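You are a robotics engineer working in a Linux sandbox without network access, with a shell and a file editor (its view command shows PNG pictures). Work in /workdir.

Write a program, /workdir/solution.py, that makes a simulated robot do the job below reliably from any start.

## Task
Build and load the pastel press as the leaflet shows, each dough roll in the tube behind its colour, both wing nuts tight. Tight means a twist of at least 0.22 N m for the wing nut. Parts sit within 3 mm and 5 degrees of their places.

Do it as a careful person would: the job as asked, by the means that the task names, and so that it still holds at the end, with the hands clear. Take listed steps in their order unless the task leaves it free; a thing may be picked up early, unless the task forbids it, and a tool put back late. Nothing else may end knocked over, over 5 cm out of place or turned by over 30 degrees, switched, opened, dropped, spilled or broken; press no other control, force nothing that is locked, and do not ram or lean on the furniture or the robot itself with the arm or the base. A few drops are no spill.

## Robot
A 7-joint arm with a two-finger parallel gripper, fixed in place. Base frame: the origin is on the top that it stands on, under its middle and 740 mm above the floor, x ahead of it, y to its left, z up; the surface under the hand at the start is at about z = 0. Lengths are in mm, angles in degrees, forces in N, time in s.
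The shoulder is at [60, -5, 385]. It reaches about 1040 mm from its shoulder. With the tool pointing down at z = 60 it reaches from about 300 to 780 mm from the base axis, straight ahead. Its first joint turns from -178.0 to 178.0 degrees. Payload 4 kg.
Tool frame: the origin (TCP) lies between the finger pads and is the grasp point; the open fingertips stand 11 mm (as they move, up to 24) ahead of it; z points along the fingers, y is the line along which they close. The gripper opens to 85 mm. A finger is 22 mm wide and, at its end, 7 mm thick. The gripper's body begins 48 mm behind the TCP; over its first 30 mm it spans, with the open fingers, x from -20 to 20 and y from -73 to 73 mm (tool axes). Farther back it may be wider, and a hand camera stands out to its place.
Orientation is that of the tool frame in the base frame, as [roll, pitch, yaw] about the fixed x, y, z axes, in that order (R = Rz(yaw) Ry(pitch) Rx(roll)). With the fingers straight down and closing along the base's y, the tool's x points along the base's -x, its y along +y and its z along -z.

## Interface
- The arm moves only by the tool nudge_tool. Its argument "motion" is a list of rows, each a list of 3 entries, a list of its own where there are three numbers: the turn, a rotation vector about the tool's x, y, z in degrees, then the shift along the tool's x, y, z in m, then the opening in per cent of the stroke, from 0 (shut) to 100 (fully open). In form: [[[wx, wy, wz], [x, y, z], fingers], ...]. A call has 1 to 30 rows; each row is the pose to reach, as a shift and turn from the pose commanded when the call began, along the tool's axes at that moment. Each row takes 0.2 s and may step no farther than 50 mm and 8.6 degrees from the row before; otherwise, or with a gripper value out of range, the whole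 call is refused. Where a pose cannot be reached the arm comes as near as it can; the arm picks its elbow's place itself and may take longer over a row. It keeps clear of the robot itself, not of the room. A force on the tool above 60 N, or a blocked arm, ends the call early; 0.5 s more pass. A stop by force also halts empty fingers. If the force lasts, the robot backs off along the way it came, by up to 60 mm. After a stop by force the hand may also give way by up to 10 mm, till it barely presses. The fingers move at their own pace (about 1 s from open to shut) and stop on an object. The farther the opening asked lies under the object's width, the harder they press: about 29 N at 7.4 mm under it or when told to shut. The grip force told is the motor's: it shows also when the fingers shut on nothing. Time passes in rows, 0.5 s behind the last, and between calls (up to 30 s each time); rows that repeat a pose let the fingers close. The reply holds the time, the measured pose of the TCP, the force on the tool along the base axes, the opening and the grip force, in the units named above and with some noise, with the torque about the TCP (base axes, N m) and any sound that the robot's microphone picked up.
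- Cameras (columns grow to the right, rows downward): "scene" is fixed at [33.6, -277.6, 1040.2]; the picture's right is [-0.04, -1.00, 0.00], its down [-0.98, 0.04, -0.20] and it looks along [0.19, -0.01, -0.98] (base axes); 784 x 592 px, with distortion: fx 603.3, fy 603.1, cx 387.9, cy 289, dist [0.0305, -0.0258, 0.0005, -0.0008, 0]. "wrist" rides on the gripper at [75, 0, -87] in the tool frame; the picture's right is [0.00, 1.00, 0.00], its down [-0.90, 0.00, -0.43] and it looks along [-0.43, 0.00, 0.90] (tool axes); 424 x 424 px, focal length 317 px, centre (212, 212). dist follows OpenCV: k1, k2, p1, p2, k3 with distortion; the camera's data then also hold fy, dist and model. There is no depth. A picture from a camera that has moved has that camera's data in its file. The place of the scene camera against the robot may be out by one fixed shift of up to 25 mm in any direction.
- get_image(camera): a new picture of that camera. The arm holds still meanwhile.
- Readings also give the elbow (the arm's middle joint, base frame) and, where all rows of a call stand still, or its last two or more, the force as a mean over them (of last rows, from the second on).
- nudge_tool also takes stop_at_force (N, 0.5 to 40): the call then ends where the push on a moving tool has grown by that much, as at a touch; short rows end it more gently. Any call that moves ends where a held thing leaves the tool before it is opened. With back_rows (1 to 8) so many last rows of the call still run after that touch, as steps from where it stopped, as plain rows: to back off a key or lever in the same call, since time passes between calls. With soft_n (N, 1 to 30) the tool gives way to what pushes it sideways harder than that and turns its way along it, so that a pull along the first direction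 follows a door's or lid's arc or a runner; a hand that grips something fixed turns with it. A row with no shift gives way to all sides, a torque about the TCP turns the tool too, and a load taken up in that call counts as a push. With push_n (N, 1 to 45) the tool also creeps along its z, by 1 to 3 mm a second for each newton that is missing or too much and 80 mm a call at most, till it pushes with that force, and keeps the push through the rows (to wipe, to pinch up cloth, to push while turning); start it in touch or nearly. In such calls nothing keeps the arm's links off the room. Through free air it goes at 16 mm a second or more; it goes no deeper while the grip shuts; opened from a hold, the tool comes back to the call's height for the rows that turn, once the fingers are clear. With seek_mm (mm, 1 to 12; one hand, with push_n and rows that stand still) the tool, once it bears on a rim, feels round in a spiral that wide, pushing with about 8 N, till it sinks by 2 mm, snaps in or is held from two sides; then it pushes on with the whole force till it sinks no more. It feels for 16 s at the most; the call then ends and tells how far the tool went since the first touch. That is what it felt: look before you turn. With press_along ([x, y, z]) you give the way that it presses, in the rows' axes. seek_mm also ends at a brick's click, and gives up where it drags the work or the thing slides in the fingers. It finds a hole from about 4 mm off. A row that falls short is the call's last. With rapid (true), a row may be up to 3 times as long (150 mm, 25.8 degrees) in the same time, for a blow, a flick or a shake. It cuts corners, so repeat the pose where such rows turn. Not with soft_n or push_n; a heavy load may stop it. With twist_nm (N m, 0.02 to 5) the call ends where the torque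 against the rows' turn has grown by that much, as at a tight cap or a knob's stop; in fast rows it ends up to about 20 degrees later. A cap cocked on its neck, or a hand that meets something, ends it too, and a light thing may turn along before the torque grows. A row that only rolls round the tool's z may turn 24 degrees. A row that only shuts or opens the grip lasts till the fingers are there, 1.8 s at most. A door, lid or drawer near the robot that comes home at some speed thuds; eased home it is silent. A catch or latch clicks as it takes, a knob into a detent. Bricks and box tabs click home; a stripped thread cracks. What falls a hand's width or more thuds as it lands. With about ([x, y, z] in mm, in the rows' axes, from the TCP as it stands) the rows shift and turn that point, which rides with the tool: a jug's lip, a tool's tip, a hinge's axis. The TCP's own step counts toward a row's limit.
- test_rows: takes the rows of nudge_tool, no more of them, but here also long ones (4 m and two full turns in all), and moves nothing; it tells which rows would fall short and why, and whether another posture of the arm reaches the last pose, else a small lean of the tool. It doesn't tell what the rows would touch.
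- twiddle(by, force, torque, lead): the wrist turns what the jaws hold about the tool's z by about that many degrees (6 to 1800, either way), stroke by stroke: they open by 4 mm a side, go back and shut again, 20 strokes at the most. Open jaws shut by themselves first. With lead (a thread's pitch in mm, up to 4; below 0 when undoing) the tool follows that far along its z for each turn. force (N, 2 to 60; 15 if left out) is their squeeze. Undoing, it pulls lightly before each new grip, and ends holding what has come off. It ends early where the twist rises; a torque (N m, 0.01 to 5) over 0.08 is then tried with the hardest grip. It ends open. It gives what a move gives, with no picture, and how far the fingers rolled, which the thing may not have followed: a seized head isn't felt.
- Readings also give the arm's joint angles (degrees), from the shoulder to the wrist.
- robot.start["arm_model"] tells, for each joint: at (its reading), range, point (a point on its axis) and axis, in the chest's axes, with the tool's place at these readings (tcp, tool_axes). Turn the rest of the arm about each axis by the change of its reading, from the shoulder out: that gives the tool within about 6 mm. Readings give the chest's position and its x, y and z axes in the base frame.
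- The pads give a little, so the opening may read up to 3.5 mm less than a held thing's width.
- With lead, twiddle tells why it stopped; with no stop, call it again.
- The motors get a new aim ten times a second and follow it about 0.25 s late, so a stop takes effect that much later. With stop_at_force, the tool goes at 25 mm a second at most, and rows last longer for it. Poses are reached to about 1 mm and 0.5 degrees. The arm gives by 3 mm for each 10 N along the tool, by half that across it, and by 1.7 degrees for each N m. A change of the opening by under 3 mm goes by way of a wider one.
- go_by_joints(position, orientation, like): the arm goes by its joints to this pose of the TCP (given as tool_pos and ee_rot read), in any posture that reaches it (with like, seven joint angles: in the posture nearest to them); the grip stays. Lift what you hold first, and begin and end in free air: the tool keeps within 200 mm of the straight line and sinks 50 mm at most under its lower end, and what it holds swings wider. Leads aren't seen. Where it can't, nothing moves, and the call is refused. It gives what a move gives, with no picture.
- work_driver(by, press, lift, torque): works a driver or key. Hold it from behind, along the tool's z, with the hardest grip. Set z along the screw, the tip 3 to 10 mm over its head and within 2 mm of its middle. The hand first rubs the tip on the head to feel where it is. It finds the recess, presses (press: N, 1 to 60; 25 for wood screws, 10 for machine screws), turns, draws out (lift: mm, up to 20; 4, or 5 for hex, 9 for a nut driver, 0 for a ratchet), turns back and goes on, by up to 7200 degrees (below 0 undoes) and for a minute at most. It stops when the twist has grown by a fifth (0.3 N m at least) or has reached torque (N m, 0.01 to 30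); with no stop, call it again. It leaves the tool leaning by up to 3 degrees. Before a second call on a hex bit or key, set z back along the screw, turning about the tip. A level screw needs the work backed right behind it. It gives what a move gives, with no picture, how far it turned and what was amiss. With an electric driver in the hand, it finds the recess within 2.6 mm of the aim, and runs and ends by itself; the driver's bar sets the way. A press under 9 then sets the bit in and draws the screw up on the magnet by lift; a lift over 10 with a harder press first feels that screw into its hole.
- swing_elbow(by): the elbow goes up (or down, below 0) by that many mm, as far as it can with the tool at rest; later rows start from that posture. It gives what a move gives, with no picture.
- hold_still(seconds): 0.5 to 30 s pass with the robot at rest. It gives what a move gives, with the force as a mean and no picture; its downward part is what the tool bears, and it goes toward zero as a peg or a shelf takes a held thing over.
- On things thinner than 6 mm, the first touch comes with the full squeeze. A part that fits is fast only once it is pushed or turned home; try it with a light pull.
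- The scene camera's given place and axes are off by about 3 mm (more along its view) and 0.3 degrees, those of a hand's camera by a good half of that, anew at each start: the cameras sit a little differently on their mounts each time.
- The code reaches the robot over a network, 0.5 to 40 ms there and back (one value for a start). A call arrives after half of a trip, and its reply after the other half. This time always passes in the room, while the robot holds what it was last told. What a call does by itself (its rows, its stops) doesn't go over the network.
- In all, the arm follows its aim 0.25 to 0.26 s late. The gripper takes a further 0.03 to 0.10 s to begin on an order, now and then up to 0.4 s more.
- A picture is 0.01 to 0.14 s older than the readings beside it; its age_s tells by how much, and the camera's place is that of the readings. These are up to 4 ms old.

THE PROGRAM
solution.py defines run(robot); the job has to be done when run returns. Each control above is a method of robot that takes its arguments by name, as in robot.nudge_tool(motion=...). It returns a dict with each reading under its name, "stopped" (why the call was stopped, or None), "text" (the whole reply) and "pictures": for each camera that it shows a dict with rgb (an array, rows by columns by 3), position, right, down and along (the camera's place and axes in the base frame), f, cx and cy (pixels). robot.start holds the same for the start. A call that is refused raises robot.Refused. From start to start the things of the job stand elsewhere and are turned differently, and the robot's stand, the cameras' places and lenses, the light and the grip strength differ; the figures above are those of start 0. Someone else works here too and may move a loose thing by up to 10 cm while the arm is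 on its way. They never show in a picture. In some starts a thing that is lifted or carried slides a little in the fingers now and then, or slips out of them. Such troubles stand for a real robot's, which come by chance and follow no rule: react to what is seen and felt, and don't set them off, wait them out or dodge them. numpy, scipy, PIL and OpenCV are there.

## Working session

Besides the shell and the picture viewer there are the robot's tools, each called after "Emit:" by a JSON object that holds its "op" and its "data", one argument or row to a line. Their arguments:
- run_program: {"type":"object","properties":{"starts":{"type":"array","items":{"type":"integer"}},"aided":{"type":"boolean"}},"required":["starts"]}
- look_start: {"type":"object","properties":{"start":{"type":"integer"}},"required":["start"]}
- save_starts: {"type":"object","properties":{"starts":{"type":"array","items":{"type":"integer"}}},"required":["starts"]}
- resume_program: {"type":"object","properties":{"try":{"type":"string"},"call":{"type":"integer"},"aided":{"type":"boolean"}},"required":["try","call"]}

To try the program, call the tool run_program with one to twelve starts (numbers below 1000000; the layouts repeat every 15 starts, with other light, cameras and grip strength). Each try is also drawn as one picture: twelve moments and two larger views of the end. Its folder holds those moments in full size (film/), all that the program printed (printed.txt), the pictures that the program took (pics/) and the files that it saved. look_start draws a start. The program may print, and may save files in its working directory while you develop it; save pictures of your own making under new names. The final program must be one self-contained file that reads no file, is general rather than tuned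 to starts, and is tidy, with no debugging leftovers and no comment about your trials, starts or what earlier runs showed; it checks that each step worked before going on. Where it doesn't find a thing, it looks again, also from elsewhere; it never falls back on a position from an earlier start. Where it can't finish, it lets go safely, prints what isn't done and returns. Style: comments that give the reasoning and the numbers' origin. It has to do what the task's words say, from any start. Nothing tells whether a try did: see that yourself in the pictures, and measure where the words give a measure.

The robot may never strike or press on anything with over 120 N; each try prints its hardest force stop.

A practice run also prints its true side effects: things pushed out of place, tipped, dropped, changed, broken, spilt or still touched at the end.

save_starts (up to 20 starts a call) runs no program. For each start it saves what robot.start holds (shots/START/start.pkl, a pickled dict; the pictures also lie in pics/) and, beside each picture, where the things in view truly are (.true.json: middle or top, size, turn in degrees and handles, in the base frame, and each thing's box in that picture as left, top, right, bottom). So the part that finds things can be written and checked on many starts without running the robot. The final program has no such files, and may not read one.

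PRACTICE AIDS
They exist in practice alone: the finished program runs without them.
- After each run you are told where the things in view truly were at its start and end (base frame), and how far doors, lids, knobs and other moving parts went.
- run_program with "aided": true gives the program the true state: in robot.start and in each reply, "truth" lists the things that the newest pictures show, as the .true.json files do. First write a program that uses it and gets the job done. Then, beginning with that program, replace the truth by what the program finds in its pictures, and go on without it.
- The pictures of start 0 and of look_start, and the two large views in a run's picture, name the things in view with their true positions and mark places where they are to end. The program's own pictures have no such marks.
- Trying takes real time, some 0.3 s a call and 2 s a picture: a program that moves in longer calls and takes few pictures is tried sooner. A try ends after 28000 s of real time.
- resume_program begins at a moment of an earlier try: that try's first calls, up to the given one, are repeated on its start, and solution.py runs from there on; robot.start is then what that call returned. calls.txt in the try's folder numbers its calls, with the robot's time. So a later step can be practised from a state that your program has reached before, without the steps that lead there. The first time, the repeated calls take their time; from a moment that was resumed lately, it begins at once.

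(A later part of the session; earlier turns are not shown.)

Emit:
{"op": "run_program", "data": {
  "starts": [106,108,109,111,113,114,115,118],
  "aided": true
}}

```text
start 106: the program ran to its end; ended at 1352 s after 343 calls; force stops 0; side effects: none; picture: runs/024_start106/film.png
truly, at the start (base frame, mm): pastel press base middle [401.0, -94.0, 78.0], turned -45.0 degrees; plaster slab middle [222.0, -58.0, 14.0], turned -138.0 degrees; mould block middle [252.0, 118.0, 19.0], turned -45.0 degrees; pressure bar middle [332.0, 134.0, 16.0], turned 128.0 degrees; mould tube middle [585.0, -161.0, 36.0], turned -45.0 degrees; yellow dough roll middle [576.0, -316.0, 27.0], turned -45.0 degrees; ram middle [347.0, -300.0, 20.0], turned -70.0 degrees; mould tube middle [622.0, -197.0, 36.0], turned -45.0 degrees; blue dough roll middle [503.0, -243.0, 27.0], turned -45.0 degrees; ram middle [523.0, -383.0, 20.0], turned -57.0 degrees; mould tube middle [658.0, -234.0, 36.0], turned -45.0 degrees; brown dough roll middle [613.0, -353.0, 27.0], turned -45.0 degrees; ram middle [295.0, -175.0, 20.0], turned -168.0 degrees; mould tube middle [695.0, -271.0, 36.0], turned -45.0 degrees; white dough roll middle [540.0, -279.0, 27.0], turned -45.0 degrees; ram middle [513.0, -173.0, 28.0], turned 31.0 degrees
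truly, at the end (base frame, mm): pastel press base middle [401.0, -94.0, 78.0], turned -45.0 degrees; plaster slab middle [213.0, -45.0, 14.0], turned -142.0 degrees; mould block middle [252.0, 118.0, 19.0], turned -45.0 degrees; pressure bar middle [332.0, 134.0, 16.0], turned 128.0 degrees; mould tube middle [585.0, -161.0, 36.0], turned -45.0 degrees; yellow dough roll middle [576.0, -316.0, 27.0], turned -45.0 degrees; mould tube middle [621.0, -197.0, 36.0], turned -45.0 degrees; blue dough roll middle [503.0, -243.0, 27.0], turned -45.0 degrees; ram middle [523.0, -383.0, 20.0], turned -57.0 degrees; mould tube middle [658.0, -234.0, 36.0], turned -45.0 degrees; brown dough roll middle [613.0, -353.0, 27.0], turned -45.0 degrees; mould tube middle [695.0, -271.0, 36.0], turned -45.0 degrees; white dough roll middle [539.0, -279.0, 27.0], turned -45.0 degrees; ram middle [513.0, -173.0, 28.0], turned 31.0 degrees; wing nut middle [444.0, -311.0, 9.0], turned 5.0 degrees; wing nut middle [335.0, -29.0, 155.0], turned -15.0 degrees
Mishap: no good grip is to be had on the wing nut.
Mishap: no good grip is to be had on the wing nut.
Mishap: no good grip is to be had on the wing nut.
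Mishap: no good grip is to be had on the wing nut.
undone: wing nut, tightening the wing nuts

start 108: the program ran to its end; ended at 1267 s after 367 calls; force stops 0; side effects: none; picture: runs/024_start108/film.png
truly, at the start (base frame, mm): pastel press base middle [512.0, 49.0, 70.0], turned -16.0 degrees; plaster slab middle [277.0, 125.0, 14.0], turned -120.0 degrees; mould block middle [95.0, 262.0, 19.0], turned 0.0 degrees; pressure bar middle [100.0, 332.0, 16.0], turned 0.0 degrees; mould tube middle [527.0, 300.0, 36.0], turned 0.0 degrees; yellow dough roll middle [631.0, 184.0, 27.0], turned 0.0 degrees; ram middle [696.0, 50.0, 20.0], turned 88.0 degrees; mould tube middle [579.0, 300.0, 36.0], turned 0.0 degrees; blue dough roll middle [527.0, 184.0, 27.0], turned 0.0 degrees; ram middle [600.0, 362.0, 28.0], turned 136.0 degrees; mould tube middle [631.0, 300.0, 36.0], turned 0.0 degrees; brown dough roll middle [683.0, 184.0, 27.0], turned 0.0 degrees; ram middle [453.0, 229.0, 28.0], turned -156.0 degrees; mould tube middle [683.0, 300.0, 36.0], turned 0.0 degrees; white dough roll middle [579.0, 184.0, 27.0], turned 0.0 degrees; ram middle [750.0, 288.0, 20.0], turned -2.0 degrees
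truly, at the end (base frame, mm): pastel press base middle [512.0, 49.0, 70.0], turned -16.0 degrees; plaster slab middle [291.0, 126.0, 14.0], turned -108.0 degrees; mould block middle [95.0, 262.0, 19.0], turned 0.0 degrees; pressure bar middle [100.0, 332.0, 16.0], turned 0.0 degrees; mould tube middle [527.0, 300.0, 36.0], turned 0.0 degrees; yellow dough roll middle [631.0, 184.0, 27.0], turned 0.0 degrees; ram middle [696.0, 50.0, 20.0], turned 88.0 degrees; mould tube middle [579.0, 300.0, 36.0], turned 0.0 degrees; blue dough roll middle [527.0, 184.0, 27.0], turned 0.0 degrees; ram middle [600.0, 362.0, 28.0], turned 136.0 degrees; mould tube middle [631.0, 300.0, 36.0], turned 0.0 degrees; brown dough roll middle [683.0, 184.0, 27.0], turned 0.0 degrees; mould tube middle [683.0, 300.0, 36.0], turned 0.0 degrees; white dough roll middle [579.0, 184.0, 27.0], turned 0.0 degrees; ram middle [750.0, 288.0, 20.0], turned -2.0 degrees; wing nut middle [454.0, 261.0, 17.0], turned 28.0 degrees
Mishap: no good grip is to be had on the wing nut.
Mishap: no good grip is to be had on the wing nut.
Mishap: no good grip is to be had on the wing nut.
Mishap: no good grip is to be had on the wing nut.
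undone: wing nut, tightening the wing nuts

start 109: the program ran to its end; ended at 1370 s after 347 calls; force stops 0; side effects: none; picture: runs/024_start109/film.png
truly, at the start (base frame, mm): pastel press base middle [181.0, -276.0, 77.0], turned -177.0 degrees; plaster slab middle [200.0, -92.0, 16.0], turned -91.0 degrees; mould block middle [280.0, -88.0, 19.0], turned -91.0 degrees; pressure bar middle [376.0, -14.0, 16.0], turned -87.0 degrees; mould tube middle [314.0, -520.0, 36.0], turned -91.0 degrees; yellow dough roll middle [197.0, -623.0, 27.0], turned -91.0 degrees; mould tube middle [313.0, -572.0, 36.0], turned -91.0 degrees; blue dough roll middle [198.0, -519.0, 27.0], turned -91.0 degrees; ram middle [117.0, -409.0, 20.0], turned 8.0 degrees; mould tube middle [313.0, -624.0, 36.0], turned -91.0 degrees; brown dough roll middle [196.0, -675.0, 27.0], turned -91.0 degrees; ram middle [40.0, -707.0, 20.0], turned -119.0 degrees; mould tube middle [312.0, -676.0, 36.0], turned -91.0 degrees; white dough roll middle [197.0, -571.0, 27.0], turned -91.0 degrees; ram middle [340.0, -462.0, 28.0], turned -138.0 degrees; wing nut middle [357.0, -210.0, 20.0], turned 53.0 degrees
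truly, at the end (base frame, mm): pastel press base middle [181.0, -276.0, 77.0], turned -177.0 degrees; plaster slab middle [193.0, -113.0, 16.0], turned -90.0 degrees; mould block middle [280.0, -88.0, 19.0], turned -91.0 degrees; pressure bar middle [376.0, -14.0, 16.0], turned -87.0 degrees; mould tube middle [314.0, -520.0, 36.0], turned -91.0 degrees; yellow dough roll middle [197.0, -623.0, 27.0], turned -91.0 degrees; ram middle [325.0, -293.0, 28.0], turned 28.0 degrees; mould tube middle [313.0, -572.0, 36.0], turned -91.0 degrees; blue dough roll middle [198.0, -519.0, 27.0], turned -91.0 degrees; ram middle [117.0, -409.0, 20.0], turned 8.0 degrees; mould tube middle [313.0, -624.0, 36.0], turned -91.0 degrees; brown dough roll middle [196.0, -675.0, 27.0], turned -91.0 degrees; ram middle [38.0, -686.0, 10.0], turned -164.0 degrees; mould tube middle [312.0, -676.0, 36.0], turned -91.0 degrees; white dough roll middle [197.0, -571.0, 27.0], turned -91.0 degrees; ram middle [340.0, -462.0, 28.0], turned -138.0 degrees
Mishap: no good grip is to be had on the wing nut.
Mishap: no good grip is to be had on the wing nut.
Mishap: no good grip is to be had on the wing nut.
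Mishap: no good grip is to be had on the wing nut.
undone: wing nut, wing nut, tightening the wing nuts

start 111: the program ran to its end; ended at 854 s after 459 calls; force stops 0; side effects: none; picture: runs/024_start111/film.png
truly, at the start (base frame, mm): pastel press base middle [354.0, 154.0, 76.0], turned -77.0 degrees; plaster slab middle [197.0, 134.0, 15.0], turned -91.0 degrees; mould block middle [95.0, 262.0, 19.0], turned 0.0 degrees; pressure bar middle [100.0, 332.0, 16.0], turned 0.0 degrees; mould tube middle [527.0, 300.0, 36.0], turned 0.0 degrees; yellow dough roll middle [631.0, 184.0, 27.0], turned 0.0 degrees; ram middle [236.0, 356.0, 28.0], turned 81.0 degrees; mould tube middle [579.0, 300.0, 36.0], turned 0.0 degrees; blue dough roll middle [527.0, 184.0, 27.0], turned 0.0 degrees; ram middle [628.0, 127.0, 20.0], turned 33.0 degrees; mould tube middle [631.0, 300.0, 36.0], turned 0.0 degrees; brown dough roll middle [683.0, 184.0, 27.0], turned 0.0 degrees; ram middle [555.0, 124.0, 10.0], turned 8.0 degrees; mould tube middle [683.0, 300.0, 36.0], turned 0.0 degrees; white dough roll middle [579.0, 184.0, 27.0], turned 0.0 degrees; ram middle [722.0, 346.0, 28.0], turned -111.0 degrees
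truly, at the end (base frame, mm): pastel press base middle [354.0, 154.0, 76.0], turned -77.0 degrees; plaster slab middle [193.0, 115.0, 14.0], turned -93.0 degrees; mould block middle [95.0, 262.0, 19.0], turned 0.0 degrees; pressure bar middle [100.0, 332.0, 16.0], turned 0.0 degrees; mould tube middle [527.0, 300.0, 36.0], turned 0.0 degrees; yellow dough roll middle [631.0, 184.0, 27.0], turned 0.0 degrees; ram middle [236.0, 356.0, 28.0], turned 81.0 degrees; mould tube middle [579.0, 300.0, 36.0], turned 0.0 degrees; blue dough roll middle [527.0, 184.0, 27.0], turned 0.0 degrees; ram middle [619.0, 109.0, 10.0], turned -12.0 degrees; mould tube middle [631.0, 300.0, 36.0], turned 0.0 degrees; brown dough roll middle [683.0, 184.0, 27.0], turned 0.0 degrees; ram middle [555.0, 124.0, 10.0], turned 8.0 degrees; mould tube middle [683.0, 300.0, 36.0], turned 0.0 degrees; white dough roll middle [579.0, 184.0, 27.0], turned 0.0 degrees; ram middle [722.0, 346.0, 28.0], turned -111.0 degrees
Mishap: no good grip is to be had on the wing nut.
Mishap: no good grip is to be had on the wing nut.
Mishap: no good grip is to be had on the wing nut.
Mishap: no good grip is to be had on the wing nut.
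undone: wing nut, tightening the wing nuts

start 113: the program ran to its end; ended at 1565 s after 697 calls; force stops 0; side effects: none; picture: runs/024_start113/film.png
truly, at the start (base frame, mm): pastel press base middle [520.0, -91.0, 74.0], turned -77.0 degrees; plaster slab middle [700.0, -182.0, 16.0], turned 180.0 degrees; mould block middle [705.0, -262.0, 19.0], turned 180.0 degrees; pressure bar middle [700.0, -332.0, 16.0], turned 180.0 degrees; mould tube middle [273.0, -300.0, 36.0], turned 180.0 degrees; yellow dough roll middle [169.0, -184.0, 27.0], turned 180.0 degrees; ram middle [308.0, -261.0, 28.0], turned -15.0 degrees; mould tube middle [221.0, -300.0, 36.0], turned 180.0 degrees; blue dough roll middle [273.0, -184.0, 27.0], turned 180.0 degrees; mould tube middle [169.0, -300.0, 36.0], turned 180.0 degrees; brown dough roll middle [117.0, -184.0, 27.0], turned 180.0 degrees; ram middle [73.0, -249.0, 28.0], turned -130.0 degrees; mould tube middle [117.0, -300.0, 36.0], turned 180.0 degrees; white dough roll middle [221.0, -184.0, 27.0], turned 180.0 degrees; ram middle [309.0, -348.0, 28.0], turned 48.0 degrees; press board middle [450.0, -262.0, 9.0], turned 180.0 degrees
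truly, at the end (base frame, mm): pastel press base middle [520.0, -91.0, 74.0], turned -77.0 degrees; plaster slab middle [703.0, -160.0, 16.0], turned 176.0 degrees; mould block middle [705.0, -262.0, 19.0], turned 180.0 degrees; pressure bar middle [700.0, -332.0, 16.0], turned 180.0 degrees; ram middle [242.0, -403.0, 10.0], turned 87.0 degrees; brown dough roll middle [117.0, -184.0, 27.0], turned 180.0 degrees; ram middle [73.0, -249.0, 28.0], turned -130.0 degrees; ram middle [309.0, -348.0, 28.0], turned 48.0 degrees; wing nut middle [441.0, -227.0, 19.0], turned 9.0 degrees; wing nut middle [498.0, 1.0, 148.0], turned -3.0 degrees; press board middle [450.0, -262.0, 9.0], turned 180.0 degrees
Mishap: no good grip is to be had on the wing nut.
Mishap: no good grip is to be had on the wing nut.
Mishap: no good grip is to be had on the wing nut.
Mishap: no good grip is to be had on the wing nut.
undone: wing nut, tightening the wing nuts

start 114: the program ran to its end; ended at 387 s after 164 calls; force stops 1, the hardest at 60 N; side effects: none; picture: runs/024_start114/film.png
truly, at the start (base frame, mm): pastel press base middle [217.0, 450.0, 78.0], turned -90.0 degrees; plaster slab middle [182.0, 700.0, 16.0], turned -90.0 degrees; mould block middle [262.0, 705.0, 19.0], turned -90.0 degrees; pressure bar middle [332.0, 700.0, 16.0], turned -90.0 degrees; mould tube middle [300.0, 273.0, 36.0], turned -90.0 degrees; yellow dough roll middle [184.0, 169.0, 27.0], turned -90.0 degrees; ram middle [360.0, 252.0, 28.0], turned 84.0 degrees; mould tube middle [300.0, 221.0, 36.0], turned -90.0 degrees; blue dough roll middle [184.0, 273.0, 27.0], turned -90.0 degrees; ram middle [22.0, 405.0, 20.0], turned -129.0 degrees; mould tube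 middle [300.0, 169.0, 36.0], turned -90.0 degrees; brown dough roll middle [184.0, 117.0, 27.0], turned -90.0 degrees; ram middle [95.0, 525.0, 20.0], turned 166.0 degrees; mould tube middle [300.0, 117.0, 36.0], turned -90.0 degrees; white dough roll middle [184.0, 221.0, 27.0], turned -90.0 degrees; ram middle [342.0, 49.0, 10.0], turned -131.0 degrees
truly, at the end (base frame, mm): pastel press base middle [218.0, 450.0, 78.0], turned -90.0 degrees; plaster slab middle [178.0, 674.0, 16.0], turned -92.0 degrees; mould block middle [262.0, 705.0, 19.0], turned -90.0 degrees; pressure bar middle [332.0, 700.0, 16.0], turned -90.0 degrees; mould tube middle [300.0, 273.0, 36.0], turned -90.0 degrees; yellow dough roll middle [184.0, 169.0, 27.0], turned -90.0 degrees; blue dough roll middle [184.0, 273.0, 27.0], turned -90.0 degrees; ram middle [22.0, 405.0, 20.0], turned -129.0 degrees; ram middle [95.0, 504.0, 10.0], turned 176.0 degrees; white dough roll middle [184.0, 221.0, 27.0], turned -90.0 degrees; ram middle [342.0, 49.0, 10.0], turned -131.0 degrees; press board middle [262.0, 450.0, 9.0], turned -90.0 degrees; blue painting shirt middle [320.0, 1075.0, 25.0]; yellow painting shirt middle [71.0, 1085.0, 24.0]
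undone:

start 115: the program ran to its end; ended at 1326 s after 336 calls; force stops 0; side effects: none; picture: runs/024_start115/film.png
truly, at the start (base frame, mm): pastel press base middle [367.0, 129.0, 75.0], turned -85.0 degrees; plaster slab middle [242.0, 162.0, 16.0], turned -83.0 degrees; mould block middle [89.0, 272.0, 19.0], turned -2.0 degrees; pressure bar middle [96.0, 341.0, 16.0], turned -2.0 degrees; mould tube middle [522.0, 294.0, 36.0], turned -2.0 degrees; yellow dough roll middle [622.0, 174.0, 27.0], turned -2.0 degrees; ram middle [239.0, 317.0, 28.0], turned 127.0 degrees; mould tube middle [574.0, 292.0, 36.0], turned -2.0 degrees; blue dough roll middle [518.0, 178.0, 27.0], turned -2.0 degrees; ram middle [501.0, 88.0, 20.0], turned 140.0 degrees; mould tube middle [626.0, 290.0, 36.0], turned -2.0 degrees; brown dough roll middle [674.0, 173.0, 27.0], turned -2.0 degrees; ram middle [468.0, 365.0, 28.0], turned -170.0 degrees; mould tube middle [678.0, 289.0, 36.0], turned -2.0 degrees; white dough roll middle [570.0, 176.0, 27.0], turned -2.0 degrees; ram middle [632.0, 12.0, 20.0], turned 103.0 degrees
truly, at the end (base frame, mm): pastel press base middle [367.0, 129.0, 75.0], turned -85.0 degrees; plaster slab middle [248.0, 138.0, 15.0], turned -81.0 degrees; mould block middle [89.0, 272.0, 19.0], turned -2.0 degrees; pressure bar middle [96.0, 341.0, 16.0], turned -2.0 degrees; mould tube middle [522.0, 294.0, 36.0], turned -2.0 degrees; yellow dough roll middle [622.0, 174.0, 27.0], turned -2.0 degrees; ram middle [239.0, 317.0, 28.0], turned 127.0 degrees; mould tube middle [574.0, 292.0, 36.0], turned -2.0 degrees; blue dough roll middle [518.0, 178.0, 27.0], turned -2.0 degrees; ram middle [501.0, 88.0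, 20.0], turned 140.0 degrees; mould tube middle [626.0, 290.0, 36.0], turned -2.0 degrees; brown dough roll middle [674.0, 173.0, 27.0], turned -2.0 degrees; ram middle [468.0, 365.0, 28.0], turned -170.0 degrees; mould tube middle [678.0, 289.0, 36.0], turned -2.0 degrees; white dough roll middle [570.0, 176.0, 27.0], turned -2.0 degrees; ram middle [607.0, 11.0, 10.0], turned 93.0 degrees
Mishap: no good grip is to be had on the wing nut.
Mishap: no good grip is to be had on the wing nut.
Mishap: no good grip is to be had on the wing nut.
Mishap: no good grip is to be had on the wing nut.
undone: wing nut, tightening the wing nuts

start 118: the program ran to its end; ended at 1153 s after 335 calls; force stops 0; side effects: none; picture: runs/024_start118/film.png
truly, at the start (base frame, mm): pastel press base middle [144.0, -292.0, 76.0], turned 0.0 degrees; plaster slab middle [176.0, -89.0, 16.0], turned -89.0 degrees; mould block middle [256.0, -83.0, 19.0], turned -89.0 degrees; pressure bar middle [342.0, -68.0, 16.0], turned -77.0 degrees; mould tube middle [298.0, -514.0, 36.0], turned -89.0 degrees; yellow dough roll middle [183.0, -619.0, 27.0], turned -89.0 degrees; ram middle [326.0, -459.0, 28.0], turned -128.0 degrees; mould tube middle [298.0, -566.0, 36.0], turned -89.0 degrees; blue dough roll middle [182.0, -515.0, 27.0], turned -89.0 degrees; ram middle [336.0, -650.0, 28.0], turned -165.0 degrees; mould tube middle [299.0, -618.0, 36.0], turned -89.0 degrees; brown dough roll middle [183.0, -671.0, 27.0], turned -89.0 degrees; ram middle [198.0, -715.0, 28.0], turned -154.0 degrees; mould tube middle [299.0, -670.0, 36.0], turned -89.0 degrees; white dough roll middle [182.0, -567.0, 27.0], turned -89.0 degrees; ram middle [394.0,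 -498.0, 20.0], turned 169.0 degrees
truly, at the end (base frame, mm): pastel press base middle [144.0, -292.0, 76.0], turned 0.0 degrees; plaster slab middle [172.0, -106.0, 16.0], turned -91.0 degrees; mould block middle [276.0, -105.0, 19.0], turned -89.0 degrees; pressure bar middle [342.0, -68.0, 16.0], turned -77.0 degrees; mould tube middle [298.0, -514.0, 36.0], turned -89.0 degrees; yellow dough roll middle [183.0, -619.0, 27.0], turned -89.0 degrees; ram middle [326.0, -459.0, 28.0], turned -128.0 degrees; mould tube middle [298.0, -566.0, 36.0], turned -89.0 degrees; blue dough roll middle [182.0, -515.0, 27.0], turned -89.0 degrees; ram middle [336.0, -650.0, 28.0], turned -165.0 degrees; mould tube middle [299.0, -618.0, 36.0], turned -89.0 degrees; brown dough roll middle [183.0, -671.0, 27.0], turned -89.0 degrees; ram middle [198.0, -715.0, 28.0], turned -154.0 degrees; mould tube middle [299.0, -670.0, 36.0], turned -89.0 degrees; white dough roll middle [182.0, -567.0, 27.0], turned -89.0 degrees; ram middle [447.0, -480.0, 10.0], turned 157.0 degrees
Mishap: no good grip is to be had on the wing nut.
Mishap: no good grip is to be had on the wing nut.
Mishap: no good grip is to be had on the wing nut.
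Mishap: no good grip is to be had on the wing nut.
undone: wing nut, tightening the wing nuts
```

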